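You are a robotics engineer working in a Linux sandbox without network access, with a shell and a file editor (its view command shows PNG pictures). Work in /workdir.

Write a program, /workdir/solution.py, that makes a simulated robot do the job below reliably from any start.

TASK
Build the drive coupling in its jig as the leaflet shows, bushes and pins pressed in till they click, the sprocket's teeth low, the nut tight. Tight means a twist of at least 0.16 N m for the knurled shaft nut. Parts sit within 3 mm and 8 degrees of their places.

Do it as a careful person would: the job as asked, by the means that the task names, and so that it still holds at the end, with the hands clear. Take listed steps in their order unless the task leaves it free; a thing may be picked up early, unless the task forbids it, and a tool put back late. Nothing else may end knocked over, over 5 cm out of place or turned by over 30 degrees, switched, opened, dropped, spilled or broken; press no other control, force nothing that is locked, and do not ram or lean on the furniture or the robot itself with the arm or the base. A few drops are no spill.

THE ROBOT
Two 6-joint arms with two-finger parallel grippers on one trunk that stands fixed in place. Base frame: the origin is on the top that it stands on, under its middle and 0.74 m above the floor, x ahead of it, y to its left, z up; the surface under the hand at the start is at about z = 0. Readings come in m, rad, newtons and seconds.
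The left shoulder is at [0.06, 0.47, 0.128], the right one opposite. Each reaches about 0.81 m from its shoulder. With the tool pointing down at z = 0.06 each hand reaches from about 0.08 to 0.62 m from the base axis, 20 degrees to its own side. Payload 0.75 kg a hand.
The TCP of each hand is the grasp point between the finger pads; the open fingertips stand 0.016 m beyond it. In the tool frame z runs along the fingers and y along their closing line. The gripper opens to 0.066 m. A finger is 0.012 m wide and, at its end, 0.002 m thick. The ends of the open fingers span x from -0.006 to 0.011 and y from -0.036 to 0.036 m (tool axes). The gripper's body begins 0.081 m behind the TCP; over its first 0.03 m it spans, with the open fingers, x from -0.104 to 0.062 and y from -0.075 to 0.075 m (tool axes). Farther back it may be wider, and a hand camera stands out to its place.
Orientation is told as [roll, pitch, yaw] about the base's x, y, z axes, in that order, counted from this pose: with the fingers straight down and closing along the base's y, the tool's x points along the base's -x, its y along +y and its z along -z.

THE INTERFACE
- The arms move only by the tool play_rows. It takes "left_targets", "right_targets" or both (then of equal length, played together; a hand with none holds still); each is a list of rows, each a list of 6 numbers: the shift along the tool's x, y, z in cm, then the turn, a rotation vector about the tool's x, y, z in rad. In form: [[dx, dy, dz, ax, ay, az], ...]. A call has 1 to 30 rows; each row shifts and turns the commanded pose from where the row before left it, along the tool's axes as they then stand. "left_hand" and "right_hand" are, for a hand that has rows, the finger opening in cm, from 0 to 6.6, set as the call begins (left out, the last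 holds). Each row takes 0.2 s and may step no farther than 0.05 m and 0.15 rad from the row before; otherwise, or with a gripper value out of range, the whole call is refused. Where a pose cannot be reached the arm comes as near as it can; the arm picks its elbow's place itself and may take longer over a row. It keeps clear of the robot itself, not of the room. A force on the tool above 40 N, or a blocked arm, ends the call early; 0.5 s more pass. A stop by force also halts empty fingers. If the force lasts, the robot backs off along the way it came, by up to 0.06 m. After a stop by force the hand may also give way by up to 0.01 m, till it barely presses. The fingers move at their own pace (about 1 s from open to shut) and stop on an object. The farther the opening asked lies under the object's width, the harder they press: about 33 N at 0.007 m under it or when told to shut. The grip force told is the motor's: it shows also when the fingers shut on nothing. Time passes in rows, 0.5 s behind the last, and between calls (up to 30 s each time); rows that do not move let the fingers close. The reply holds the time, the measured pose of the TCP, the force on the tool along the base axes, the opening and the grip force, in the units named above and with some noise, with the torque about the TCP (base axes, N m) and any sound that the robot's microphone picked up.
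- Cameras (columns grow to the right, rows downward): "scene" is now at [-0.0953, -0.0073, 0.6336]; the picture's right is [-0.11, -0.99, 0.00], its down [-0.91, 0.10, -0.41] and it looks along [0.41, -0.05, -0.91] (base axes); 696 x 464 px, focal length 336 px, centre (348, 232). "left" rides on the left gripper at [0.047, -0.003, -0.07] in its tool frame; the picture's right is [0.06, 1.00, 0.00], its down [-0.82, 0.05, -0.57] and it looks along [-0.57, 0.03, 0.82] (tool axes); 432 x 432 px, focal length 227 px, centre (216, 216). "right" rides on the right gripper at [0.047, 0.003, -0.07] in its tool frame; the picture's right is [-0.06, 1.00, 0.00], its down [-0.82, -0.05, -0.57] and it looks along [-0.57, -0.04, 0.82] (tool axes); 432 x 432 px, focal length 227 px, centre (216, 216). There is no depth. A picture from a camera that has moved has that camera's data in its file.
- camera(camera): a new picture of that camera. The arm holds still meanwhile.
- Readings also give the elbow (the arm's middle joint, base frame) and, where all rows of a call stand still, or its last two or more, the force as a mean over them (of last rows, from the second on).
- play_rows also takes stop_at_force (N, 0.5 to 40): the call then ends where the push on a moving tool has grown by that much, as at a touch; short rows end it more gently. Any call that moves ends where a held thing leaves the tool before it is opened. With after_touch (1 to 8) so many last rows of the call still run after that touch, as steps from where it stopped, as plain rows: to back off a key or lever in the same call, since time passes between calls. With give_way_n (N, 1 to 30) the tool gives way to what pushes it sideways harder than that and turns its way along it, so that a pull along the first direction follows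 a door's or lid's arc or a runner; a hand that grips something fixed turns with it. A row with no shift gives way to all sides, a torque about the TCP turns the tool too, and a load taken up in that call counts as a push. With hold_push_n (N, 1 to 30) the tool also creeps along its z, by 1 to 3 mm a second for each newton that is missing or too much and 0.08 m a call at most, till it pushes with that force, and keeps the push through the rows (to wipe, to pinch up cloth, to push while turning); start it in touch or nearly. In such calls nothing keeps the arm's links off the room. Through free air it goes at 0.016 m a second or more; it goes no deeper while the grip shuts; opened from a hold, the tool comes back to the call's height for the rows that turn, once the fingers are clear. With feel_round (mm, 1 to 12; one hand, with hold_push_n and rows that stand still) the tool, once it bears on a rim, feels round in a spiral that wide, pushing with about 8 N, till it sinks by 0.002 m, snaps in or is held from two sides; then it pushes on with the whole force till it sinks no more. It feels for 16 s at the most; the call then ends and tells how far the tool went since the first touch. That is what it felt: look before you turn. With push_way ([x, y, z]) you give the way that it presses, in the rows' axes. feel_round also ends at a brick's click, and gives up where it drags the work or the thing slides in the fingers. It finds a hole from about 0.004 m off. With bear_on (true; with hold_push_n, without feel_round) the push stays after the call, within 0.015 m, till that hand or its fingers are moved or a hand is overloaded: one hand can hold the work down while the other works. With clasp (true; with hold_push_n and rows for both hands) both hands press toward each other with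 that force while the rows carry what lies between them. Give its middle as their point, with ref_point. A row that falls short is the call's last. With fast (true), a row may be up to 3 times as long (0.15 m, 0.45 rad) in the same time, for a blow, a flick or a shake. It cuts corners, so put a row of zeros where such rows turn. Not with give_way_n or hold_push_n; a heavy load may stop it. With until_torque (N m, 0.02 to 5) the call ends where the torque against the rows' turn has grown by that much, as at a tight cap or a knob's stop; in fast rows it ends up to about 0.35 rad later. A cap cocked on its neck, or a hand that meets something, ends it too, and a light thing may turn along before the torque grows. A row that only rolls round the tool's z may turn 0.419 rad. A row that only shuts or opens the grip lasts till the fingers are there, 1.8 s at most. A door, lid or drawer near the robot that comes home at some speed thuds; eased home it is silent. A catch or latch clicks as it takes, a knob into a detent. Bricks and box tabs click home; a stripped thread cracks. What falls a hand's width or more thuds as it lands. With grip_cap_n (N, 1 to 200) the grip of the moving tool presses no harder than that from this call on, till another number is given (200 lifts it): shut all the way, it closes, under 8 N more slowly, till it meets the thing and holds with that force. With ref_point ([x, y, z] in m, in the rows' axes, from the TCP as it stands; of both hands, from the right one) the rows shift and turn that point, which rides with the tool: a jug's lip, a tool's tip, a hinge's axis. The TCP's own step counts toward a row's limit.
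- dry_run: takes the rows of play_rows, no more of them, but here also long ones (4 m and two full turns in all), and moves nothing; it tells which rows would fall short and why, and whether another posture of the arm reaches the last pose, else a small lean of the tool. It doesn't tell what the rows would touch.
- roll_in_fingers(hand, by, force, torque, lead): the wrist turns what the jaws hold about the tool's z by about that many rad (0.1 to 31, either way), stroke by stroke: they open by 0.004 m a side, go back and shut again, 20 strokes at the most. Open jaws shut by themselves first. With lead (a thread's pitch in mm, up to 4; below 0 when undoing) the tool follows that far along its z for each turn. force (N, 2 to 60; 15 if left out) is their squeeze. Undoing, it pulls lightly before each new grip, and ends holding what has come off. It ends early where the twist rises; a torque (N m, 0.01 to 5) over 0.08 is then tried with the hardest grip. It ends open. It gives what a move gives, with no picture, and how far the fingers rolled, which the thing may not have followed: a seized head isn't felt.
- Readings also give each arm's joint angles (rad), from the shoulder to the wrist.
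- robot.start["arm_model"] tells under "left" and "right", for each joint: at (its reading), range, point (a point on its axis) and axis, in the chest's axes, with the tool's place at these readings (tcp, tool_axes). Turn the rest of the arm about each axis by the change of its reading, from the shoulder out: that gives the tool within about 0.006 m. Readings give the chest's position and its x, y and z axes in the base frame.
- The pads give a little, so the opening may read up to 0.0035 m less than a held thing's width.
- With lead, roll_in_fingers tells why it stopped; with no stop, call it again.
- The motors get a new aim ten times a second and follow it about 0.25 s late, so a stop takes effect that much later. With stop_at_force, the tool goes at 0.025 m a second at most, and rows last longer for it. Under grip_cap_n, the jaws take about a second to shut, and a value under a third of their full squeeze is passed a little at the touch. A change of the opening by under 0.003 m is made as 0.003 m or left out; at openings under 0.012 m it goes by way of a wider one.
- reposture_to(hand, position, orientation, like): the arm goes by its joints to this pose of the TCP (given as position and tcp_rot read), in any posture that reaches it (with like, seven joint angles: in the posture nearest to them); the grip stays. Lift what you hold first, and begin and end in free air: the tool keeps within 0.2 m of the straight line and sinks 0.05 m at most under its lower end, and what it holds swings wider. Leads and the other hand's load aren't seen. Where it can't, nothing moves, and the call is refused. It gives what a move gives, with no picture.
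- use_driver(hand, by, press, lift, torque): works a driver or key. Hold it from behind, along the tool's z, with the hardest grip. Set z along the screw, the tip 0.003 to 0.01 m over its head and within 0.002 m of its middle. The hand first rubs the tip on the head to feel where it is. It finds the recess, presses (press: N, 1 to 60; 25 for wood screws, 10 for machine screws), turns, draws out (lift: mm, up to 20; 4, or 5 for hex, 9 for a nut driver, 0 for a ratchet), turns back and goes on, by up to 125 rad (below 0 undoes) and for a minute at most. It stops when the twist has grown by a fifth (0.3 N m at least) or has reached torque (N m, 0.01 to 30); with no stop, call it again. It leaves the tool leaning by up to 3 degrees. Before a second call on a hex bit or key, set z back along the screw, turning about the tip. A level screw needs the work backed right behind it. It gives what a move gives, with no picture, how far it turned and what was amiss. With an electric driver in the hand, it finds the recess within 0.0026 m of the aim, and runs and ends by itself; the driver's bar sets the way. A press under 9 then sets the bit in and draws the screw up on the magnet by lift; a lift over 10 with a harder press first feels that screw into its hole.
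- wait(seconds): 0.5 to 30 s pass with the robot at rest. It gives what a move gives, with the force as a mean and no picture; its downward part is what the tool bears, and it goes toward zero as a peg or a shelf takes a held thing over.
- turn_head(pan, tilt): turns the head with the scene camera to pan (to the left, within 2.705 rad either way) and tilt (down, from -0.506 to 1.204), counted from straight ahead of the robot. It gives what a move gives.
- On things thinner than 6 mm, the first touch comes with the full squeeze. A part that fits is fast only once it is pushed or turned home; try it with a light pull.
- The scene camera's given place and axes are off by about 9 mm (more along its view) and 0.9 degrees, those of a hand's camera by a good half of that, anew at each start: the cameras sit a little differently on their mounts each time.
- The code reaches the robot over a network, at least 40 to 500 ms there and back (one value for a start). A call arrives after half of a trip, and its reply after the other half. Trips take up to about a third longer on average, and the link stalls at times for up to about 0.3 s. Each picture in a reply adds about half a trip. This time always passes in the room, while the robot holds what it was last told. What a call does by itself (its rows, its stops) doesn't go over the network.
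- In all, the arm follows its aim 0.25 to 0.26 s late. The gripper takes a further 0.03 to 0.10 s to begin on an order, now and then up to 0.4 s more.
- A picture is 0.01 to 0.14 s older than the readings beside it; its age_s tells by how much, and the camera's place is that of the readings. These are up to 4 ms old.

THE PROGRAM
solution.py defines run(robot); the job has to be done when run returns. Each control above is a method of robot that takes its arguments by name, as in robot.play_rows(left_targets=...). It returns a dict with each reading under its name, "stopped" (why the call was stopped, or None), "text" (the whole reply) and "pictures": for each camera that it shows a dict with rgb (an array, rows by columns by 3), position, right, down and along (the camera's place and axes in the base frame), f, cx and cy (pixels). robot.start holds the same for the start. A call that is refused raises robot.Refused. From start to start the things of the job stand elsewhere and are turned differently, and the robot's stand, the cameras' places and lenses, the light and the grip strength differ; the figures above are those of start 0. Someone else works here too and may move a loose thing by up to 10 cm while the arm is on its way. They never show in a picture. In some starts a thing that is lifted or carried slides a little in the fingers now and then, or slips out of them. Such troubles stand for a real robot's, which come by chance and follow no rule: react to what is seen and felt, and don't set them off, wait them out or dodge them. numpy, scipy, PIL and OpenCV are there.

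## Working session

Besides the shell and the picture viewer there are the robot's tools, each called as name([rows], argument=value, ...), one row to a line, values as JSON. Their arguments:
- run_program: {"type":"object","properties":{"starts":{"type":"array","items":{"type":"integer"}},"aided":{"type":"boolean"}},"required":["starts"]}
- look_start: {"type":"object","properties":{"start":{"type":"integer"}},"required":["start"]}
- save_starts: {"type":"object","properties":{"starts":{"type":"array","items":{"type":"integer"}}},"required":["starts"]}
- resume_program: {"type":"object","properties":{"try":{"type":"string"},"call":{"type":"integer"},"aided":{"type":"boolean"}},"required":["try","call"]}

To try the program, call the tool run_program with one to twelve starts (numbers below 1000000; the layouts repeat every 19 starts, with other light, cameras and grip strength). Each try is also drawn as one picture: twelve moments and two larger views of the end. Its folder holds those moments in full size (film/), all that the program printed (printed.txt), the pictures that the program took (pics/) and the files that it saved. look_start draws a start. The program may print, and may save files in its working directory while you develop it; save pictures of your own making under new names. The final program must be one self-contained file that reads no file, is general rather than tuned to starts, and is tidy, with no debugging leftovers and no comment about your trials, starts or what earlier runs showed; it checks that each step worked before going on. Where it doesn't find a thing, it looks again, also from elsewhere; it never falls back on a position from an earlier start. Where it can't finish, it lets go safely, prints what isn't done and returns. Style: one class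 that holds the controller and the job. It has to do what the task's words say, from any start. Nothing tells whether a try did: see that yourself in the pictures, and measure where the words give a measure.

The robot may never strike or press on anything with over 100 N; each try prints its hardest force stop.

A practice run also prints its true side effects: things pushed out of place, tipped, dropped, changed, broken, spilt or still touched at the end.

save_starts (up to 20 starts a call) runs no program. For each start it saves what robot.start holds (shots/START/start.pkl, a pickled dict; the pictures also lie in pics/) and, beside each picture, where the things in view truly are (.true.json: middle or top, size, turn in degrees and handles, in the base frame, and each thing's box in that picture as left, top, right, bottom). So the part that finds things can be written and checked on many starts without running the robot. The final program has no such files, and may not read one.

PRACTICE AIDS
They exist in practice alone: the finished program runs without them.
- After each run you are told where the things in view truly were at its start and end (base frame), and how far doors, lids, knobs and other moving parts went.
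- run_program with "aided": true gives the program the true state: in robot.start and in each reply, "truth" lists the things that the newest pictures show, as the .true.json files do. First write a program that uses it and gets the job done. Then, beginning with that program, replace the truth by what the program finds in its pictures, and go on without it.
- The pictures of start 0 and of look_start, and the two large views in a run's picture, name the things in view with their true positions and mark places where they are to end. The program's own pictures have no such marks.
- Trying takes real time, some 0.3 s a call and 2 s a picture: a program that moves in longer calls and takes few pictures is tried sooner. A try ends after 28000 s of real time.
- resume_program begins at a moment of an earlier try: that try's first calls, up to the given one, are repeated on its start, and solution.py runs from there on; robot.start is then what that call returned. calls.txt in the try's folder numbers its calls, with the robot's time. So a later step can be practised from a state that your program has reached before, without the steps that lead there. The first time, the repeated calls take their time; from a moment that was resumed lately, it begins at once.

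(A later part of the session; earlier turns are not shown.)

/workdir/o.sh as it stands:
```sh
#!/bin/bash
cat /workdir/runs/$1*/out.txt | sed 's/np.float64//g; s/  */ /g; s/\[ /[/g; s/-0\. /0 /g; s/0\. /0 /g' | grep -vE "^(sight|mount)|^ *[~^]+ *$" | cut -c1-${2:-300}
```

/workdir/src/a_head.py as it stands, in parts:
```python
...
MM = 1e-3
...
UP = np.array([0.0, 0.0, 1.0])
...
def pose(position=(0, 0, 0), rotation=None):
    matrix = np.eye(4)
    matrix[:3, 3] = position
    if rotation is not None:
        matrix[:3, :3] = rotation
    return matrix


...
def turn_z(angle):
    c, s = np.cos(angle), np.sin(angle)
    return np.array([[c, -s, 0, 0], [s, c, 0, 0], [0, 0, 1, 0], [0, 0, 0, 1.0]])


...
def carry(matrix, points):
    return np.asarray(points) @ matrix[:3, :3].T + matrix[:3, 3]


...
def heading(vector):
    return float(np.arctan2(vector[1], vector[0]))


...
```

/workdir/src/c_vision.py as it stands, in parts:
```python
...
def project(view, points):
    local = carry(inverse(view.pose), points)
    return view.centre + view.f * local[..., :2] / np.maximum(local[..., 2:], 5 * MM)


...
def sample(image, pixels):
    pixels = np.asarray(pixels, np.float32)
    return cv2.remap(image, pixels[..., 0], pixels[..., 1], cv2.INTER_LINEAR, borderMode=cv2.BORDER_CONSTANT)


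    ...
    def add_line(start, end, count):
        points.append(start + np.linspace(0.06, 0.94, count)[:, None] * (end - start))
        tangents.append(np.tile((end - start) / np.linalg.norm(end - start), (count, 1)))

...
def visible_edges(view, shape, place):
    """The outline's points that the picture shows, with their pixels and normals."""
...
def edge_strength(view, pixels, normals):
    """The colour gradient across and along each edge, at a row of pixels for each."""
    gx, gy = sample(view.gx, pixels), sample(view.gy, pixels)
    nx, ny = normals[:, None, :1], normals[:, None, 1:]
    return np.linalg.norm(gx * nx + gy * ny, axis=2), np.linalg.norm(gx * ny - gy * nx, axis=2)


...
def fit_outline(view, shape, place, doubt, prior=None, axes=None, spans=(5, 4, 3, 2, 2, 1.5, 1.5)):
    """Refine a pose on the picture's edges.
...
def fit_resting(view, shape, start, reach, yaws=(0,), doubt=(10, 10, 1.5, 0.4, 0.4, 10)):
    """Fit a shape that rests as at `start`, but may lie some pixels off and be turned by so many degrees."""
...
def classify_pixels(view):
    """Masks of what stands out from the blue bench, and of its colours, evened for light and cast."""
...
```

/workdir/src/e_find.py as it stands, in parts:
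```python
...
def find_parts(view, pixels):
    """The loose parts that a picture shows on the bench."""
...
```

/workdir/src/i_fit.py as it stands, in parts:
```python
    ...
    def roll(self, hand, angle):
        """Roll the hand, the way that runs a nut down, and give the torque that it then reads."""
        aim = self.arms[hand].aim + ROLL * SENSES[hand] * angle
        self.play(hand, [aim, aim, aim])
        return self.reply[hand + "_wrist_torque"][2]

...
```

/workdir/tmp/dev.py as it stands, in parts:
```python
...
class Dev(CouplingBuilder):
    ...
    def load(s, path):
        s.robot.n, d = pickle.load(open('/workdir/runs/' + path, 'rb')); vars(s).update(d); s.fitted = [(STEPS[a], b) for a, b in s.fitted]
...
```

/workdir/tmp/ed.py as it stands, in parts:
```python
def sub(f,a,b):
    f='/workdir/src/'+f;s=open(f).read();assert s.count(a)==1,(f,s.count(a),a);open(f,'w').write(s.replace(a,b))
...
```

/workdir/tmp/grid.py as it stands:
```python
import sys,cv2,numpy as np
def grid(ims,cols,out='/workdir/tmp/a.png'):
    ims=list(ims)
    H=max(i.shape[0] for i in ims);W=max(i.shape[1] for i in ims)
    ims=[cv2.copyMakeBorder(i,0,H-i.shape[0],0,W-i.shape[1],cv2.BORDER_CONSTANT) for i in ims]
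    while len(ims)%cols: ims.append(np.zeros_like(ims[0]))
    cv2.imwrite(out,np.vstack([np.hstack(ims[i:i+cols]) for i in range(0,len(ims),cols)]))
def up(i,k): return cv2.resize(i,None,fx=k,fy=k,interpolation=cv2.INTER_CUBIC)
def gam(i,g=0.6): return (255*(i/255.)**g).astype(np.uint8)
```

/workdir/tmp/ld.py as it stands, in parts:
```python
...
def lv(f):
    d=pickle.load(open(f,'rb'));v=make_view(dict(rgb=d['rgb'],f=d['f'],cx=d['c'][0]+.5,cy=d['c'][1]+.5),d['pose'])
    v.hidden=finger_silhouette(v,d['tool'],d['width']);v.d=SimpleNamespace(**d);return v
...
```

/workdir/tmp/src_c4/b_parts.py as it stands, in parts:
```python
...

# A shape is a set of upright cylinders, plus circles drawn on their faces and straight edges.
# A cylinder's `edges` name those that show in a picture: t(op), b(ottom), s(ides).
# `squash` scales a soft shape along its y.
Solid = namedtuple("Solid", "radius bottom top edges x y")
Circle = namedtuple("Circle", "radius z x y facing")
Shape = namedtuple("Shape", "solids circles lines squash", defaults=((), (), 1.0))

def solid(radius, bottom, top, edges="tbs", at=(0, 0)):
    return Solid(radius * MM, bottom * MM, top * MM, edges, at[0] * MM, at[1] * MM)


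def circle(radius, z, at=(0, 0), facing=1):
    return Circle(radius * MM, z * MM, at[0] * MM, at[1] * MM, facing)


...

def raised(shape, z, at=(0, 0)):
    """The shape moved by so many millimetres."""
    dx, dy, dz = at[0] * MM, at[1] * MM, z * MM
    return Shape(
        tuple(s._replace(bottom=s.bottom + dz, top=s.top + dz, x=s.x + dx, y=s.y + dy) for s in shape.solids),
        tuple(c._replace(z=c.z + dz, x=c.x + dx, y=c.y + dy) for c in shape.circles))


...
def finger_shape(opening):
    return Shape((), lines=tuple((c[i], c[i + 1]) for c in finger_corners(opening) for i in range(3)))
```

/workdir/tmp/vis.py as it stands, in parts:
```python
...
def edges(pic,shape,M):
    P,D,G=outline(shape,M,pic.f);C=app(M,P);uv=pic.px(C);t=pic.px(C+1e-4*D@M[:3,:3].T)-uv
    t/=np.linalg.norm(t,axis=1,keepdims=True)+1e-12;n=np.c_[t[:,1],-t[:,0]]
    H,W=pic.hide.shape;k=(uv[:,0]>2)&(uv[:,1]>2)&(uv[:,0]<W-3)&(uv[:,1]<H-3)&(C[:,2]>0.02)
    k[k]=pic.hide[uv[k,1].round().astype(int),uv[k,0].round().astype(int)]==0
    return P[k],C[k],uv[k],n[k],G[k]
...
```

```bash
cd /workdir; cat src/c_vision.py src/e_find.py; cat tmp/sv.py tmp/ld.py
```

```text
# ---------------------------------------------------------------- pictures

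BENCH_RGB = np.array([92.0, 112.0, 134.0], np.float32)

# `quality` is the share of an outline that lies on edges; `evidence` also grows with its length.
Fit = namedtuple("Fit", "pose quality evidence covariance")


def told_pose(picture):
    left, _, right = np.linalg.svd(np.array([picture["right"], picture["down"], picture["along"]]).T)
    return pose(picture["position"], left @ right)


def make_view(picture, camera_pose):
    """A picture with its camera's pose, its gradients and a mask of what is hidden in it."""
    rgb = np.asarray(picture["rgb"], np.float32)
    smooth = cv2.GaussianBlur((rgb / 255) ** 0.8, (0, 0), 0.7)
    return SimpleNamespace(
        rgb=rgb, pose=camera_pose, f=picture["f"], centre=np.array([picture["cx"], picture["cy"]]) - 0.5,
        gx=cv2.Sobel(smooth, cv2.CV_32F, 1, 0) / 8, gy=cv2.Sobel(smooth, cv2.CV_32F, 0, 1) / 8,
        hidden=np.zeros(rgb.shape[:2], bool))


def heed_tint(view):
    """Let edges count more by warmth than by light, so that highlights on steel do not pass for them."""
    red, _, blue = np.moveaxis(cv2.GaussianBlur(view.rgb, (0, 0), 0.7), -1, 0)
    warmth = (red - blue) / (red + blue + 6)
    view.gx = np.dstack([0.3 * view.gx, 0.45 * cv2.Sobel(warmth, cv2.CV_32F, 1, 0)])
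    view.gy = np.dstack([0.3 * view.gy, 0.45 * cv2.Sobel(warmth, cv2.CV_32F, 0, 1)])


def project(view, points):
    local = carry(inverse(view.pose), points)
    return view.centre + view.f * local[..., :2] / np.maximum(local[..., 2:], 5 * MM)


def rays(view, pixels):
    pixels = np.asarray(pixels, float)
    return np.concatenate([(pixels - view.centre) / view.f, np.ones_like(pixels[..., :1])], -1) @ view.pose[:3, :3].T


def on_level(view, pixels, z):
    """Where the pixels' rays meet the level z."""
    ray = rays(view, pixels)
    return view.pose[:3, 3] + ray * (z - view.pose[2, 3]) / np.minimum(ray[..., 2:], -1e-3)


def in_sight(view, pixels):
    rows, columns = view.hidden.shape
    u, v = np.round(pixels).astype(int).T
    seen = (u > 2) & (v > 2) & (u < columns - 3) & (v < rows - 3)
    seen[seen] = ~view.hidden[v[seen], u[seen]]
    return seen


def sample(image, pixels):
    pixels = np.asarray(pixels, np.float32)
    return cv2.remap(image, pixels[..., 0], pixels[..., 1], cv2.INTER_LINEAR, borderMode=cv2.BORDER_CONSTANT)


def paint(view, polygons, grow=0):
    canvas = np.zeros(view.hidden.shape, np.uint8)
    for polygon in polygons:
        outward = polygon - polygon.mean(0)
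        inset = polygon - 0.5 * outward / (np.linalg.norm(outward, axis=1, keepdims=True) + 1e-9)
        corners = np.round(np.clip(inset, -3000, 3000) * 8).astype(np.int32)
        cv2.fillConvexPoly(canvas, cv2.convexHull(corners), 1, shift=3)
    if grow:
        canvas = cv2.dilate(canvas, np.ones((2 * grow + 1,) * 2, np.uint8))
    return canvas > 0


def silhouette(view, shape, place, grow=0):
    angles = np.arange(24) * np.pi / 12
    polygons = []
    for s in shape.solids:
        rim = np.c_[s.x + s.radius * np.cos(angles), s.y + s.radius * np.sin(angles)]
        points = carry(place, np.vstack([np.c_[rim, np.full(24, z)] for z in (s.bottom, s.top)]))
        points = points[carry(inverse(view.pose), points)[:, 2] > 5 * MM]
        if len(points) > 2:
            polygons.append(project(view, points))
    return paint(view, polygons, grow)


def finger_silhouette(view, tool, opening):
    polygons = []
    for corners in finger_corners(opening):
        outer, front, back, inner = project(view, carry(tool, corners))
        ends = [a + (b - a) * 900 / np.linalg.norm(b - a) for a, b in ((front, outer), (back, inner))]
        polygons.append(np.array([ends[0], front, back, ends[1]]))
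    return paint(view, polygons, grow=2)


def unobscured(points, eye, solids):
    """Which of the points no cylinder hides from the eye."""
    sight, free, skin = eye - points, np.ones(len(points), bool), 0.2 * MM
    a = (sight[:, :2] ** 2).sum(1) + 1e-12
    rise = np.where(abs(sight[:, 2]) < 1e-9, 1e-9, sight[:, 2])
    for s in solids:
        offset = points[:, :2] - (s.x, s.y)
        b = (offset * sight[:, :2]).sum(1)
        root = np.sqrt(np.maximum(b * b - a * ((offset ** 2).sum(1) - (s.radius - skin) ** 2), 0))
        low, high = (s.bottom + skin - points[:, 2]) / rise, (s.top - skin - points[:, 2]) / rise
        enter = np.maximum(np.maximum((-b - root) / a, np.minimum(low, high)), 0)
        leave = np.minimum((-b + root) / a, np.maximum(low, high))
        free &= leave <= enter
    return free


def outline(shape, eye, focal):
    """Points and tangents of the edges seen from the eye, all in the shape's frame."""
    density = focal / max(np.linalg.norm(eye), 0.05) / 2.5
    points, tangents = [np.zeros((0, 3))], [np.zeros((0, 3))]

    def add_circle(size, centre, near_side_only=False):
        count = int(np.clip(2 * np.pi * size * density, 16, 120))
        angles = np.arange(count) * 2 * np.pi / count
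        outward = np.c_[np.cos(angles), np.sin(angles), 0 * angles]
        if near_side_only:
            outward = outward[outward @ (eye - centre) > size]
        points.append(centre + size * outward)
        tangents.append(np.cross(UP, outward))

    def add_line(start, end, count):
        points.append(start + np.linspace(0.06, 0.94, count)[:, None] * (end - start))
        tangents.append(np.tile((end - start) / np.linalg.norm(end - start), (count, 1)))

    for s in shape.solids:
        if "t" in s.edges:
            add_circle(s.radius, np.array([s.x, s.y, s.top]), eye[2] < s.top)
        if "b" in s.edges:
            add_circle(s.radius, np.array([s.x, s.y, s.bottom]), eye[2] > s.bottom)
        toward = eye[:2] - (s.x, s.y)
        distance = np.hypot(*toward)
        if "s" in s.edges and distance > 1.2 * s.radius:
            count = int(max(2, (s.top - s.bottom) * density * distance / np.linalg.norm(eye)))
            for side in (1, -1):
                angle = heading(toward) + side * np.arccos(s.radius / distance)
                foot = np.array([s.x + s.radius * np.cos(angle), s.y + s.radius * np.sin(angle), s.bottom])
                add_line(foot, foot + (s.top - s.bottom) * UP, count)
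    for c in shape.circles:
        if (eye[2] - c.z) * c.facing > 0:
            add_circle(c.radius, np.array([c.x, c.y, c.z]))
    for start, end in shape.lines:
        add_line(start, end, int(np.linalg.norm(end - start) / MM))
    points, tangents = np.vstack(points), np.vstack(tangents)
    free = unobscured(points, eye, shape.solids)
    return np.array([points[free], tangents[free]])


def visible_edges(view, shape, place):
    """The outline's points that the picture shows, with their pixels and normals."""
    scale = np.array([1, shape.squash, 1])
    points, tangents = scale * outline(shape, (inverse(place) @ view.pose)[:3, 3] / scale, view.f)
    pixels = project(view, carry(place, points))
    along = project(view, carry(place, points + 0.1 * MM * tangents)) - pixels
    normals = along[:, ::-1] * [1, -1] / (np.linalg.norm(along, axis=1, keepdims=True) + 1e-12)
    seen = in_sight(view, pixels)
    return points[seen], pixels[seen], normals[seen]


def edge_strength(view, pixels, normals):
    """The colour gradient across and along each edge, at a row of pixels for each."""
    gx, gy = sample(view.gx, pixels), sample(view.gy, pixels)
    nx, ny = normals[:, None, :1], normals[:, None, 1:]
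    return np.linalg.norm(gx * nx + gy * ny, axis=2), np.linalg.norm(gx * ny - gy * nx, axis=2)


def slide_outline(view, shape, place, reach):
    """Slide the outline up to `reach` pixels over the picture; give its best score and the pose there."""
    points, pixels, normals = visible_edges(view, shape, place)
    if len(points) < 12:
        return 0.0, place
    steps = np.arange(-reach, reach + 0.1, 1.5)
    offsets = np.stack(np.meshgrid(steps, steps), -1).reshape(-1, 2)
    stride = 1 + len(points) // 120
    across, along = edge_strength(view, pixels[::stride, None] + offsets, normals[::stride])
    scores = (np.maximum(across - along, 0) / (across + 0.03)).mean(0)
    middle, eye = pixels.mean(0), pose(view.pose[:3, 3])
    turn = swing(rays(view, middle), rays(view, middle + offsets[scores.argmax()]))
    return float(scores.max()), eye @ turn @ inverse(eye) @ place


def fit_outline(view, shape, place, doubt, prior=None, axes=None, spans=(5, 4, 3, 2, 2, 1.5, 1.5)):
    """Refine a pose on the picture's edges.

    `doubt` is the prior's spread along and about `axes` (its own if left out), in mm and degrees.
    """
    prior = place if prior is None else prior
    spread = np.multiply(doubt, [MM] * 3 + [DEG] * 3)
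    pull = adjoint(np.eye(4) if axes is None else inverse(axes) @ prior) / spread[:, None]
    pull = pull.T @ pull
    for span in spans:
        points, pixels, normals = visible_edges(view, shape, place)
        if len(points) < 12:
            return Fit(place, 0.0, 0.0, np.linalg.inv(pull))
        steps = np.arange(-span - 0.5, span + 0.6, 0.5)
        across, along = edge_strength(view, pixels[:, None] + steps[:, None] * normals[:, None], normals)
        inner = across[:, 1:-1]
        peaks = inner * (inner >= across[:, :-2]) * (inner > across[:, 2:]) * (inner > 1.5 * along[:, 1:-1])
        index, best = np.arange(len(points)), (peaks * np.exp(-0.5 * (steps[1:-1] / span) ** 2)).argmax(1)
        before, peak, after = (across[index, best + k] for k in range(3))
        trust = (peaks.max(1) > 0) * peak ** 2 / (peak ** 2 + 0.012 ** 2)
        miss = steps[best + 1] + np.clip(0.25 * (before - after) / np.minimum(before - 2 * peak + after, -1e-9), -1, 1)
        relative = inverse(view.pose) @ place
        local = carry(relative, points)
        slope = np.c_[normals, -(normals * local[:, :2]).sum(1) / local[:, 2]] * (view.f / local[:, 2:])
        slope = slope @ relative[:3, :3]
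        jacobian = np.c_[slope, np.cross(points, slope)]
        home, step = to_twist(inverse(place) @ prior), np.zeros(6)
        for _ in range(4):
            weight = trust / (1 + ((miss - jacobian @ step) / (0.3 * span)) ** 2)
            normal_matrix = jacobian.T @ (jacobian * weight[:, None]) + pull
            step = np.linalg.solve(normal_matrix, jacobian.T @ (weight * miss) + pull @ home)
        place = place @ from_twist(step)
    quality = float(np.mean(trust * (abs(miss - jacobian @ step) < 1)))
    return Fit(place, quality, (quality - 0.3) * len(points), np.linalg.inv(normal_matrix))


def best_fit(fits):
    return max(fits, key=lambda fit: fit.evidence, default=None)


def fit_resting(view, shape, start, reach, yaws=(0,), doubt=(10, 10, 1.5, 0.4, 0.4, 10)):
    """Fit a shape that rests as at `start`, but may lie some pixels off and be turned by so many degrees."""
    middle = carry(start, (0, 0, height(shape) / 2))
    tries = []
    for yaw in yaws:
        turned = pose(middle) @ turn_z(yaw * DEG) @ pose(-middle) @ start
        score, slid = slide_outline(view, shape, turned, reach)
        spot = on_level(view, project(view, carry(slid, (0, 0, height(shape) / 2))), middle[2])
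        tries.append((score, pose(spot - middle) @ turned))
    tries.sort(key=lambda pair: -pair[0])
    return best_fit(fit_outline(view, shape, place, doubt, axes=pose(place[:3, 3])) for _, place in tries[:3])


def classify_pixels(view):
    """Masks of what stands out from the blue bench, and of its colours, evened for light and cast."""
    rgb = cv2.GaussianBlur(view.rgb, (0, 0), 0.6)
    rows, columns = view.hidden.shape
    spots = on_level(view, np.stack(np.meshgrid(np.arange(columns), np.arange(rows)), -1), 0.0)
    within = (spots[..., 0] > -0.2) & (spots[..., 0] < 0.75) & (abs(spots[..., 1]) < 0.7) & ~view.hidden
    tint = (rgb[..., 0] - rgb[..., 2]) / (rgb[..., 0] + rgb[..., 2] + 6)
    usual = np.percentile(tint[within], 25) if within.any() else 0.0
    bare = (within & (abs(tint - usual) < 0.06)).astype(np.float32)[..., None]
    size = int(np.clip(0.06 * view.f / view.pose[2, 3], 15, 60)) | 1
    total = np.dstack([rgb * bare, bare])
    total = cv2.blur(cv2.blur(total, (size, size)), (size, size)) + 0.01 * total.mean((0, 1)) + 1e-6
    red, green, blue = np.moveaxis(rgb * BENCH_RGB * total[..., 3:] / total[..., :3], -1, 0)
    warmth, light = (red - blue) / (red + blue + 6), (red + green + blue) / BENCH_RGB.sum()
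    ruddy = (red - green) / (red + green + 6)
    thing = within & ((warmth > -0.085) | (light < 0.52) | (light > 1.4))
    return SimpleNamespace(thing=thing, bare=within & ~thing, spots=spots, warmth=warmth, light=light, ruddy=ruddy)


# ---------------------------------------------------------------- finding parts

# Ranges of light, warmth and ruddiness that tell the parts' materials apart.
LOOKS = {
    "upper hub": ((0.9, 9), (-0.1, 0.09), (-1, 0.05)),
    "ring": ((0.55, 1.8), (0.15, 1), (0.07, 1)),
    "bush": ((0, 0.75), (-0.15, 0.1), (-1, 0.07)),
    "pin": ((0.85, 9), (-0.1, 0.07), (-1, 0.05)),
    "bearing": ((0.8, 2.5), (-0.04, 0.25), (0.06, 1)),
    "collar": ((0.55, 1.8), (0.08, 1), (0, 0.24)),
    "sprocket": ((0, 0.9), (-0.15, 0.1), (-1, 0.07)),
    "nut": ((0.85, 9), (-0.1, 0.07), (-1, 0.05)),
}


def blobs(view, mask):
    """The mask's patches with their holes filled: each a crop of the view, its slices, its pixels and its area."""
    contours = cv2.findContours(mask.astype(np.uint8), cv2.RETR_EXTERNAL, cv2.CHAIN_APPROX_NONE)[0]
    for contour in contours:
        x, y, wide, tall = cv2.boundingRect(contour)
        pad = max(wide, tall) // 2
        x0, y0 = max(x - pad, 0), max(y - pad, 0)
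        window = np.s_[y0:y + tall + pad, x0:x + wide + pad]
        crop = SimpleNamespace(pose=view.pose, f=view.f, centre=view.centre - (x0, y0), hidden=view.hidden[window])
        filled = cv2.drawContours(np.zeros(crop.hidden.shape, np.uint8), [contour - (x0, y0)], 0, 1, -1) > 0
        ray = rays(view, (x + wide / 2, y + tall / 2))
        area = filled.sum() * (view.pose[2, 3] / ray[2] / view.f) ** 2 / np.linalg.norm(ray)
        if filled.sum() > 25:
            yield crop, window, filled, area


def middle_of(mask):
    return np.argwhere(mask).mean(0)[::-1]


def match_silhouette(crop, filled, shape, rest):
    """Lay a resting shape over a patch; give their overlap and its pose."""
    level = carry(rest, (0, 0, height(shape) / 2))[2]
    lies = abs(rest[2, 2]) < 0.9

    def moments(mask):
        spots = on_level(crop, np.argwhere(mask)[:, ::-1], level)[:, :2]
        return spots.mean(0), heading(np.linalg.eigh(np.cov(spots.T))[1][:, 1]) if lies else 0.0

    (middle, direction), matches = moments(filled), []
    for yaw in (direction, direction + np.pi) if lies else (0.0,):
        spot = middle
        for _ in range(4):
            place = shift(*spot) @ turn_z(yaw) @ rest
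            blurred, drawn = (silhouette(crop, shape, place, grow) & ~crop.hidden for grow in (1, 0))
            matches += [((mask & filled).sum() / (mask | filled).sum(), place) for mask in (blurred, drawn)]
            if drawn.sum() > 5:
                drawn_middle, drawn_direction = moments(drawn)
                spot, yaw = spot + middle - drawn_middle, yaw + wrap(direction - drawn_direction, np.pi)
    return max(matches, key=lambda match: match[0])


def find_parts(view, pixels):
    """The loose parts that a picture shows on the bench."""
    found = []
    closed = cv2.morphologyEx(pixels.thing.astype(np.uint8), cv2.MORPH_CLOSE, np.ones((3, 3), np.uint8))
    for crop, window, filled, area in blobs(view, closed):
        if not 150e-6 < area < 0.013:
            continue
        own = filled & pixels.thing[window]
        looks = [np.percentile(image[window][own], share)
                 for image, share in ((pixels.light, 60), (pixels.warmth, 60), (pixels.ruddy, 90))]
        guesses = [(*match_silhouette(crop, filled, SHAPES[kind], rest), kind, stance)
                   for kind in LOOSE if all(low < look < high for look, (low, high) in zip(looks, LOOKS[kind]))
                   for stance, rest in STANCES[kind].items()]
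        overlap, place, kind, stance = max(guesses, key=lambda guess: guess[0], default=(0, None, None, None))
        if overlap > 0.56:
            whole = in_sight(view, project(view, shape_points(SHAPES[kind], place)[:, :3])).all()
            found.append(SimpleNamespace(kind=kind, stance=stance, pose=place, overlap=overlap, whole=whole,
                                         doubt=0, seen_close=False))
    return found


def apart(a, b):
    """Distance between the middles of two parts."""
    return flat_gap(*(part.pose @ shift(z=height(SHAPES[part.kind]) / 2) for part in (a, b)))


def find_hub(view, pixels):
    """The lower hub: the bright disc whose edges fit it best."""
    shape, fits = SHAPES["lower hub"], []
    bright = (pixels.thing & (pixels.light > 1.1) & (abs(pixels.warmth) < 0.12)).astype(np.uint8)
    for _, window, filled, area in blobs(view, cv2.morphologyEx(bright, cv2.MORPH_OPEN, np.ones((5, 5), np.uint8))):
        if 0.004 < area < 0.02:
            spot = on_level(view, middle_of(filled) + (window[1].start, window[0].start), HUB_FACE)
            tries = [slide_outline(view, shape, pose(spot) @ turn_z(yaw), 9) for yaw in np.arange(-45, 45, 10) * DEG]
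            fits.append(fit_outline(view, shape, max(tries, key=lambda t: t[0])[1],
                                    (10, 10, 3, 0.5, 0.5, 10), spans=(3, 2, 2, 1.5)))
    return max(fits, key=lambda fit: fit.quality, default=None)
# show saved views with their fits: half, then run:call ...
exec(open('/workdir/tmp/ld.py').read())
ims=[];half=int(sys.argv[1])
for a in sys.argv[2:]:
    if ':' in a:
        r,a=a.split(':');run=glob.glob('/workdir/runs/'+r.replace('.','_start'))[0];FT=pickle.load(open(run+'/fits.pkl','rb')) if glob.glob(run+'/fits.pkl') else []
    n=int(a);v=lv(run+'/v/%04d.pkl'%n);s=CouplingBuilder.__new__(CouplingBuilder);s.fitted=[(Step(*a),b) for a,b in v.d.fitted]
    it=[(SHAPES[k] if k else s.assembly(),P) for m,nm,k,P in FT if m==n]
    im=draw(v,it,(216,205),half,160/half);cv2.putText(im,str(n),(4,14),0,.5,(0,255,255),1);ims.append(im)
grid(ims,min(4,len(ims)))
import pickle,sys,json,glob,numpy as np
exec(compile(''.join(open(f).read()+'\n' for f in sorted(glob.glob('/workdir/src/*.py'))),'src','exec'))
sys.path.insert(0,'/workdir/tmp')
from grid import *
np.set_printoptions(precision=2,suppress=True,linewidth=200)
def kd(nm): return {'lower coupling hub':'lower hub','upper coupling hub':'upper hub'}.get(nm,nm.split()[-1])
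def draw(v,items,ctr,half=40,k=5,g=0.7):
    c=np.round(ctr).astype(int);H,W=v.hidden.shape;x0=int(np.clip(c[0]-half,0,W-2*half));y0=int(np.clip(c[1]-half,0,H-2*half))
    im=up(gam(v.rgb[y0:y0+2*half,x0:x0+2*half,::-1].astype(np.uint8),g),k).copy()
    for (sh,P),col in zip(items,[(0,255,0),(0,0,255),(255,0,255),(0,255,255)]*4):
        for p in visible_edges(v,sh,P)[1]: cv2.circle(im,tuple(np.round((p-(x0,y0)+.5)*k-.5).astype(int).tolist()),1,col,-1)
    return im
def lv(f):
    d=pickle.load(open(f,'rb'));v=make_view(dict(rgb=d['rgb'],f=d['f'],cx=d['c'][0]+.5,cy=d['c'][1]+.5),d['pose'])
    v.hidden=finger_silhouette(v,d['tool'],d['width']);v.d=SimpleNamespace(**d);return v
def state(run,name):
    s=CouplingBuilder.__new__(CouplingBuilder);n,d=pickle.load(open(f'/workdir/runs/{run}/st_{name}.pkl','rb'));vars(s).update(d);s.fitted=[(STEPS[a],b) for a,b in s.fitted];return s
def scene_pic(run,idx=-1):
    f=sorted(glob.glob(f'/workdir/runs/{run}/pics/*scene.png'),key=lambda f:int(f.split('/')[-1].split('_')[0]))[idx];j=json.load(open(f[:-3]+'json'));j=j.get('camera',j)
    return dict(j,rgb=cv2.imread(f)[...,::-1])
def last_state(run):
    return state(run,sorted(glob.glob(f'/workdir/runs/{run}/st_*.pkl'))[-1][-6:-4])
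def resurvey(s,run,idx=-1):
    p=scene_pic(run,idx);s.park=lambda h:None;s.robot=SimpleNamespace(camera=lambda camera:{'pictures':{'scene':p}});s.survey();return s
def clutter_map(s,k=6):
    H=((s.clutter<0)*(np.arange(GRID_SHAPE[2])+1)).max(2)
    im=cv2.applyColorMap(np.uint8(np.clip(H*12,0,255)),cv2.COLORMAP_JET);im[H==0]=255;im=up(im,k).copy()
    px=lambda x,y:(int(((y-GRID_CORNER[1])/GRID_STEP+.5)*k),int(((x-GRID_CORNER[0])/GRID_STEP+.5)*k))
    for x,y,r,b,t in s.obstacles(): cv2.circle(im,px(x,y),int(r/GRID_STEP*k),(0,0,0),1)
    return im[::-1,::-1][:].copy()
def layout(k):
    "a builder after the first survey of layout k, and the true things"
    run=(glob.glob('/workdir/runs/027_start%d'%k)+glob.glob('/workdir/runs/027_start%d'%(k+19))+glob.glob('/workdir/runs/026_start%d'%k)+glob.glob('/workdir/runs/024_start%d'%k))[0].split('/')[-1]
    s=state(run,'00' if run.startswith('027') else '01');s.fitted=[];s.parts=[];s.misses=[];resurvey(s,run,2 if len(glob.glob(f'/workdir/runs/{run}/pics/*scene.png'))>2 and not run.startswith('027') else -1)
    T=pickle.load(open(f'/workdir/runs/{run}/truth.pkl','rb')) if run.startswith('027') else None
    return s,run,T
def truth_of(run):
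    T={}
    if glob.glob(f'/workdir/runs/{run}/truth.pkl'): L=[pickle.load(open(f'/workdir/runs/{run}/truth.pkl','rb'))]
    else: L=[pickle.load(open(f,'rb'))['truth'] for f in sorted(glob.glob(f'/workdir/runs/{run}/v/*.pkl'))[:12]]
    for l in L:
        for t in l: T[(t['name'],round(t['centre'][0],2),round(t['centre'][1],2))]=t
    return [t for t in T.values()]
```

```bash
cd /workdir; python3 tmp/sv.py 110 028.3:959 1020 1022 1075 028.17:749 751 784 799 028.4:762 773 028.6:878 028.9:726; ./o.sh 028_start4 220 | grep -A12 "HOME 347"
```

```text
 HOME 347 True 5 (0.4 -1.7 3.3 F15,12,-2) (1.4 0.3 4.1 F3,3,1) (0.2 -0.1 3.9 F-1,-2,2) (0.4 0.4 3.8 F-4,-4,-0) (-0.5 -0.7 3.5 F-7,-6,-2)
 feel 352 11 (-0.5 0.1 4.6 F0) (-0.2 0.3 4.3 F-2) (-0.9 0.4 3.5 F-1) (1.0 1.4 2.1 F1) w 0.0156 lean 0.9
 held 356 q 0.75 [0.5 0.4 -0.5 0 0.2 -0.5]
 hub 358 q 0.90 [0.3 -0.3 -0.3 0 0 0.1]
 feel 371 13 (-0.1 -0.4 2.0 F0) (0.2 -0.2 -1.7 F1) (-0.3 0.1 -5.0 F2) (0.1 -0.1 -9.6 F1) w 0.0156 lean 1.0
 sink 379 8 (-0.3 0.3 4.5 F7) (0.1 0.7 4.2 F8) (0.3 1.3 4.1 F10) (0.6 1.4 4.1 F12) w 0.0156 lean 0.7
 hub 383 q 0.86 [0.5 0.1 -0.2 -0.1 0.1 -0.3]
 inspect 383 q 0.92 rise 6.4 [0.3 -0.1 6.3 0.4 -0.7 0 ]
 [398 play_rows] heard: snap
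 press 400 7:(2 5.0 F4) 14:(3 0.7 F10) 20:(3 -0.5 F18) 0:(2 0.2 F-2) ['snap']
== 07 call 400
## pin left cost 0.9 lean 30 [0.49 0.05] ov 0.78 cpu 0.3
 measure 405 q 0.66 [-12.8 2.5 0 -20.4]
```

View /workdir/tmp/a.png

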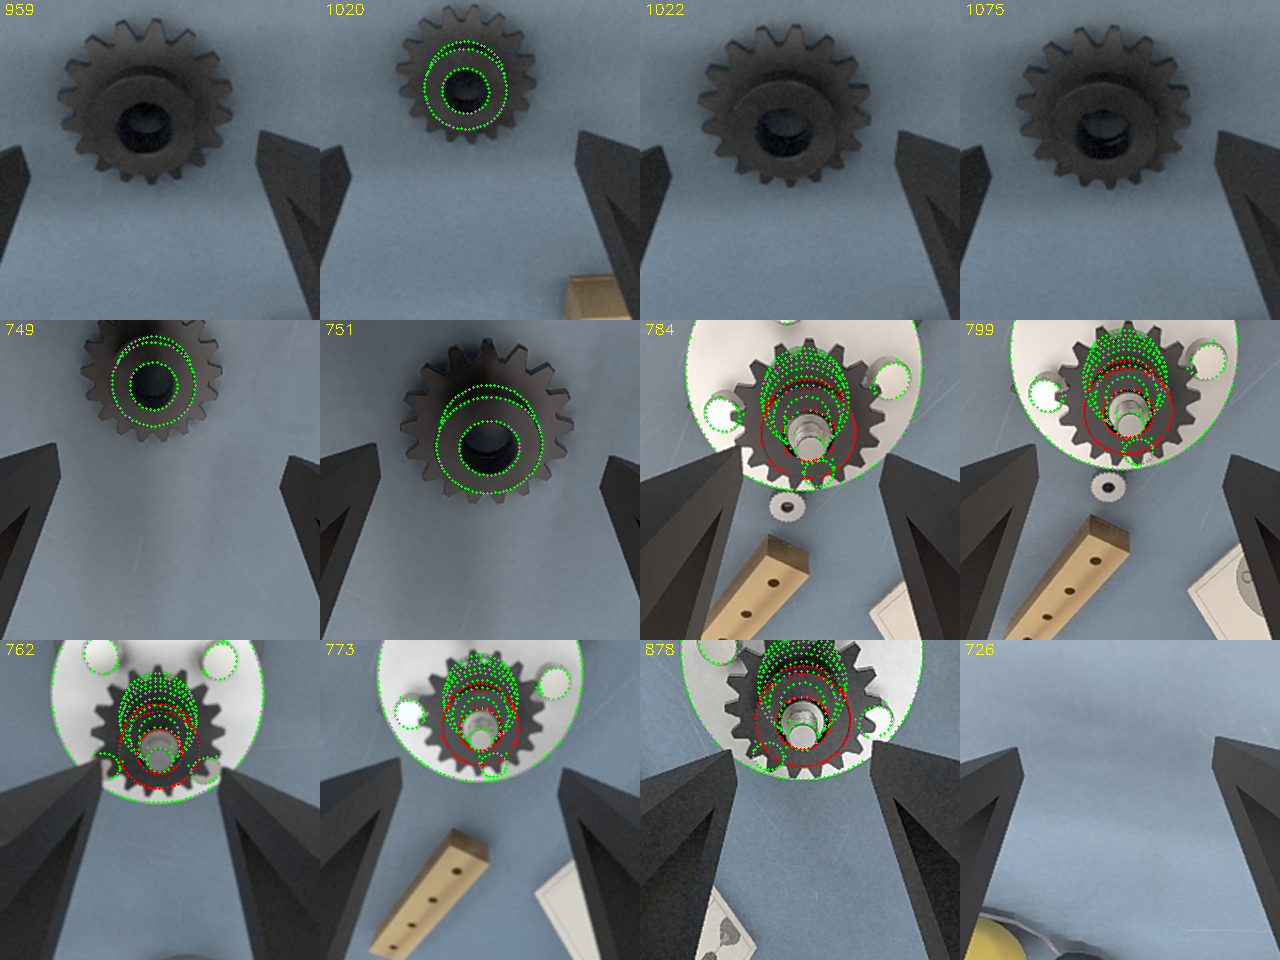

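```bash
cd /workdir; cat > tmp/q1.py <<'E'
exec(open('/workdir/tmp/ld.py').read())
ims=[]
for run,n in (('028_start3',1022),('028_start17',751),('028_start3',1020)):
    v=lv(f'runs/{run}/v/{n:04d}.pkl')
    t=[t for t in v.d.truth if 'sprocket' in t['name']][0];print(t)
    c=np.array(t['centre'])
    ps=[p for p in find_parts(v,classify_pixels(v)) if p.kind=='sprocket'];c=ps[0].pose[:3,3];print(c)
    g=np.arange(-30,30,.1)*MM;X,Y=np.meshgrid(g,g)
    P=np.dstack([X+c[0],Y+c[1],0*X+5.2*MM]);im=sample(v.rgb,project(v,P))
    im=gam(im[...,::-1].astype(np.uint8),.6).copy()
    for r in (20,22,24,26): cv2.circle(im,(300,300),r*10,(0,255,0),1)
    e=(v.pose[:2,3]-c[:2]);print(e,v.pose[2,3]);cv2.line(im,(300,300),tuple((300+e*3000).astype(int).tolist()),(0,0,255),1)
    ims.append(im)
grid(ims,3)
E
python3 tmp/q1.py
```

```text
{'name': 'chain sprocket', 'centre': [0.292, -0.444, 0.008], 'size': [0.051, 0.051, 0.016], 'yaw': -24.0, 'tilt': 0, 'foot_top_z': [0.0, 0.016]}
[ 0.29 -0.45  0.  ]
[-0.05  0.01] 0.10454924935088253
{'name': 'chain sprocket', 'centre': [0.06, -0.098, 0.008], 'size': [0.051, 0.051, 0.016], 'yaw': 176.0, 'tilt': 0, 'foot_top_z': [0.0, 0.016]}
[ 0.05 -0.1   0.  ]
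[-0.01  0.04] 0.10693992409984289
{'name': 'chain sprocket', 'centre': [0.292, -0.444, 0.008], 'size': [0.051, 0.051, 0.016], 'yaw': -24.0, 'tilt': 0, 'foot_top_z': [0.0, 0.016]}
[ 0.29 -0.45  0.  ]
[-0.04  0.01] 0.13492162313700734
```

View /workdir/tmp/a.png

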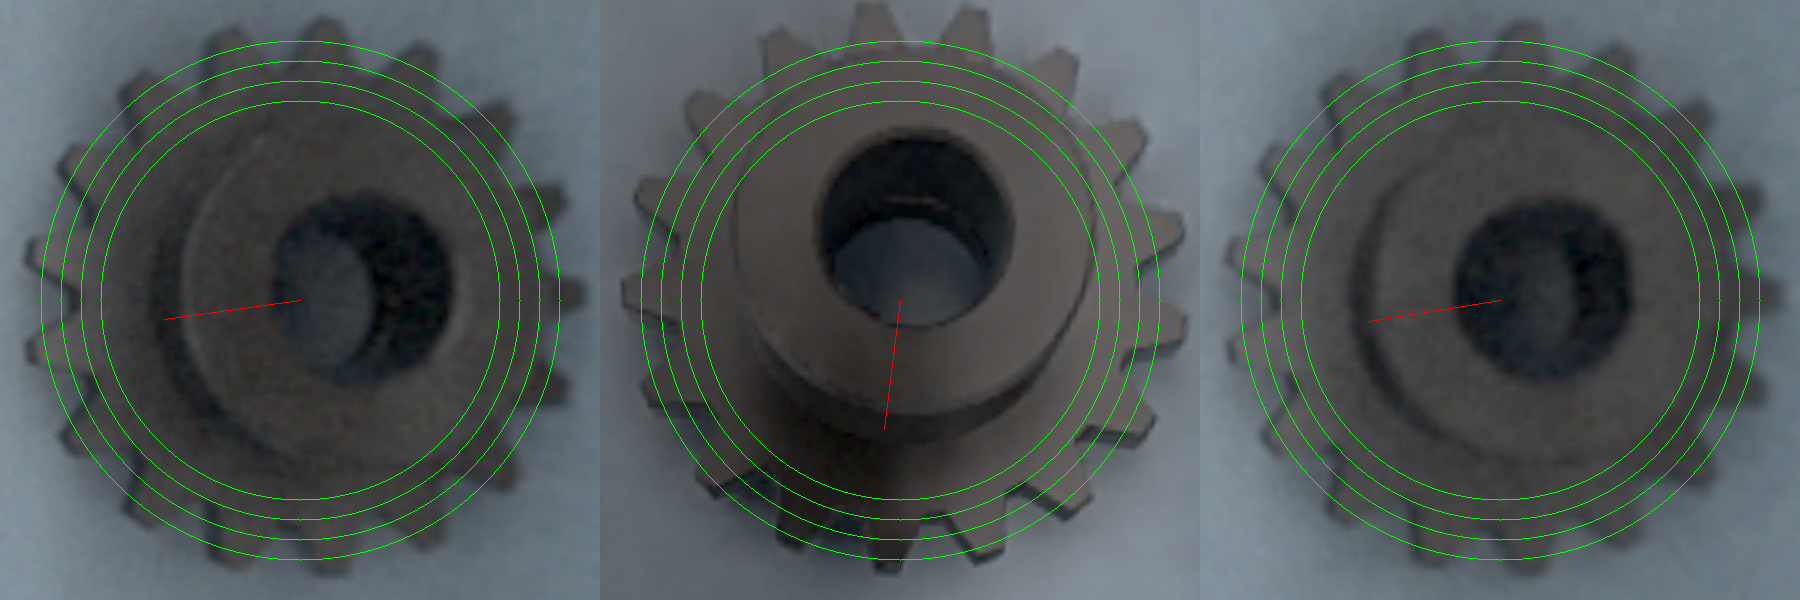

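```bash
cd /workdir; cat tmp/ed.py; cat > tmp/e1.py <<'E'
exec(open('/workdir/tmp/ed.py').read())
sub('b_parts','''# A shape is a set of upright cylinders, plus circles drawn on their faces and straight edges.
# A cylinder's `edges` name those that show in a picture: t(op), b(ottom), s(ides).
# `squash` scales a soft shape along its y.
''','''# A shape is a set of upright cylinders, plus circles drawn on their faces and straight edges.
# A cylinder's `edges` name those that show in a picture: t(op), b(ottom), s(ides).
# A line with a depth tops a wall, whose foot is the outline where the wall faces the eye.
# `squash` scales a soft shape along its y.
''')
sub('b_parts','''Shape = namedtuple(''','''Line = namedtuple("Line", "start end depth", defaults=(0.0,))
Shape = namedtuple(''')
sub('b_parts','''def raised(''','''def teeth(count, root, tip, bottom, top):
    """The edges of a wheel's teeth; root and tip are each a radius and half a tooth's width there."""
    flank = np.array([(root[0], -root[1], top), (tip[0], -tip[1], top)]) * MM
    tooth = np.vstack([flank, flank[::-1] * [1, -1, 1]])
    corners = np.vstack([carry(turn_z(2 * np.pi * i / count), tooth) for i in range(count)])
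    return tuple(Line(a, b, (top - bottom) * MM) for a, b in zip(corners, np.roll(corners, -1, axis=0)))


def raised(''')
sub('b_parts','''lines=tuple((c[i], c[i + 1]) for''','''lines=tuple(Line(c[i], c[i + 1]) for''')
sub('c_vision','''    for start, end in shape.lines:
        add_line(start, end, int(np.linalg.norm(end - start) / MM))
''','''    for start, end, depth in shape.lines:
        (dx, dy, _), (ex, ey, _) = end - start, eye - start
        drop = depth * UP * (dy * ex > dx * ey)
        add_line(start - drop, end - drop, int(np.linalg.norm(end - start) / MM))
''')
sub('c_vision','''        points.append(start + np.linspace(0.06, 0.94, count)[:, None] * (end - start))''','''        points.append(start + (np.arange(count)[:, None] + 0.5) / count * (end - start))''')
E
python3 tmp/e1.py
cat > tmp/q2.py <<'E'
exec(open('/workdir/tmp/ld.py').read())
import time
V=[]
for run in sorted(glob.glob('runs/028_start*')):
    FT=[f for f in pickle.load(open(run+'/fits.pkl','rb')) if f[2]=='sprocket' and f[1]=='measure']
    for n,nm,k,P in FT[1:2]:
        V.append((lv(run+'/v/%04d.pkl'%n),pose((*P[:2,3],0))))
def mk(p): return Shape((solid(23,p[4],p[5],""),solid(p[6],p[5],p[7],"t")),(circle(p[8],p[7]),),teeth(17,p[0:2],p[2:4],p[4],p[5]))
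p=np.array([23,3.2,27.8,1.2,2,5.2,15.2,16,8.65])
P=[];t=time.time()
for v,S in V:
    f=fit_resting(v,mk(p),S,8,range(-9,12,3));P.append(f.pose);print('%.2f %.1f'%(f.quality,f.pose[2,3]*1e3),end='; ')
print(time.time()-t)
def sc(p):
    out=[]
    for (v,S),Q in zip(V,P):
        Q=pose((*Q[:2,3],0))@turn_z(heading(Q[:3,0]))
        f=fit_outline(v,mk(p),Q,(3,3,.3,.2,.2,3),spans=(2,1.5,1.5));_,px,nm=visible_edges(v,mk(p),f.pose)
        a,b=edge_strength(v,px[:,None],nm);out.append(np.mean(a/(a+.02)))
    return np.mean(out)
best=sc(p)
for st in (.6,.3,.15):
  for it in range(2):
    for i in range(9):
        for d in (st,-st):
            while True:
                q=p.copy();q[i]+=d;s=sc(q)
                if s>best+1e-4: best,p=s,q
                else: break
    print(best,p)
for v,S in V:
    f=fit_resting(v,mk(p),S,8,range(-9,12,3));print('%.2f %.1f'%(f.quality,f.pose[2,3]*1e3),end='; ')
E
python3 tmp/q2.py
```

```text
def sub(f,a,b):
    f='/workdir/src/'+f;s=open(f).read();assert s.count(a)==1,(f,s.count(a),a);open(f,'w').write(s.replace(a,b))
def between(f,a,b,new):
    f='/workdir/src/'+f;s=open(f).read();i=s.index(a);j=s.index(b,i+1) if b else len(s);open(f,'w').write(s[:i]+new+s[j:])Traceback (most recent call last):
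  File "/workdir/tmp/e1.py", line 2, in <module>
    sub('b_parts','''# A shape is a set of upright cylinders, plus circles drawn on their faces and straight edges.
    ~~~^^^^^^^^^^^^^^^^^^^^^^^^^^^^^^^^^^^^^^^^^^^^^^^^^^^^^^^^^^^^^^^^^^^^^^^^^^^^^^^^^^^^^^^^^^^^^^^^^^^^^^^^^^^^
    # A cylinder's `edges` name those that show in a picture: t(op), b(ottom), s(ides).
    ^^^^^^^^^^^^^^^^^^^^^^^^^^^^^^^^^^^^^^^^^^^^^^^^^^^^^^^^^^^^^^^^^^^^^^^^^^^^^^^^^^^
    ...<4 lines>...
    # `squash` scales a soft shape along its y.
    ^^^^^^^^^^^^^^^^^^^^^^^^^^^^^^^^^^^^^^^^^^^
    ''')
    ^^^^
  File "<string>", line 2, in sub
FileNotFoundError: [Errno 2] No such file or directory: '/workdir/src/b_parts'
Traceback (most recent call last):
  File "/workdir/tmp/q2.py", line 12, in <module>
    f=fit_resting(v,mk(p),S,8,range(-9,12,3));P.append(f.pose);print('%.2f %.1f'%(f.quality,f.pose[2,3]*1e3),end='; ')
                    ~~^^^
  File "/workdir/tmp/q2.py", line 8, in mk
    def mk(p): return Shape((solid(23,p[4],p[5],""),solid(p[6],p[5],p[7],"t")),(circle(p[8],p[7]),),teeth(17,p[0:2],p[2:4],p[4],p[5]))
                                                                                                    ^^^^^
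NameError: name 'teeth' is not defined
```

```bash
cd /workdir; cp -r src tmp/src_c5; sed -i "s#f='/workdir/src/'+f;#f='/workdir/src/'+f.replace('.py','')+'.py';#" tmp/ed.py; python3 tmp/e1.py; python3 tmp/q2.py
```

```text
0.77 1.2; 0.77 -0.4; 0.79 3.2; 0.72 2.6; 0.82 1.9; 0.74 0.6; 0.78 1.2; 0.85 1.5; 0.88 2.5; 0.86 1.5; 0.84 -0.1; 0.838454008102417
0.6800654682484921 [23.    3.2  27.8   1.2   2.    5.8  15.2  16.6   8.65]
0.6872329433547294 [23.    3.2  27.8   1.2   3.2   6.4  15.2  17.2   8.65]
0.6917616329145967 [23.    3.5  27.8   1.2   4.4   6.4  15.2  17.5   8.65]
0.6922969030394999 [23.    3.5  27.8   1.2   4.7   6.7  15.2  17.5   8.65]
0.6930239952264201 [23.    3.5  27.8   1.05  4.7   6.7  15.2  17.65  8.5 ]
0.6932447505193875 [23.    3.5  27.8   1.05  4.7   6.85 15.2  17.65  8.5 ]
0.81 -0.2; 0.78 -1.4; 0.80 1.6; 0.74 1.2; 0.83 0.5; 0.76 -1.0; 0.81 -0.4; 0.89 0.0; 0.90 0.9; 0.88 0.2; 0.88 -1.6; 
```

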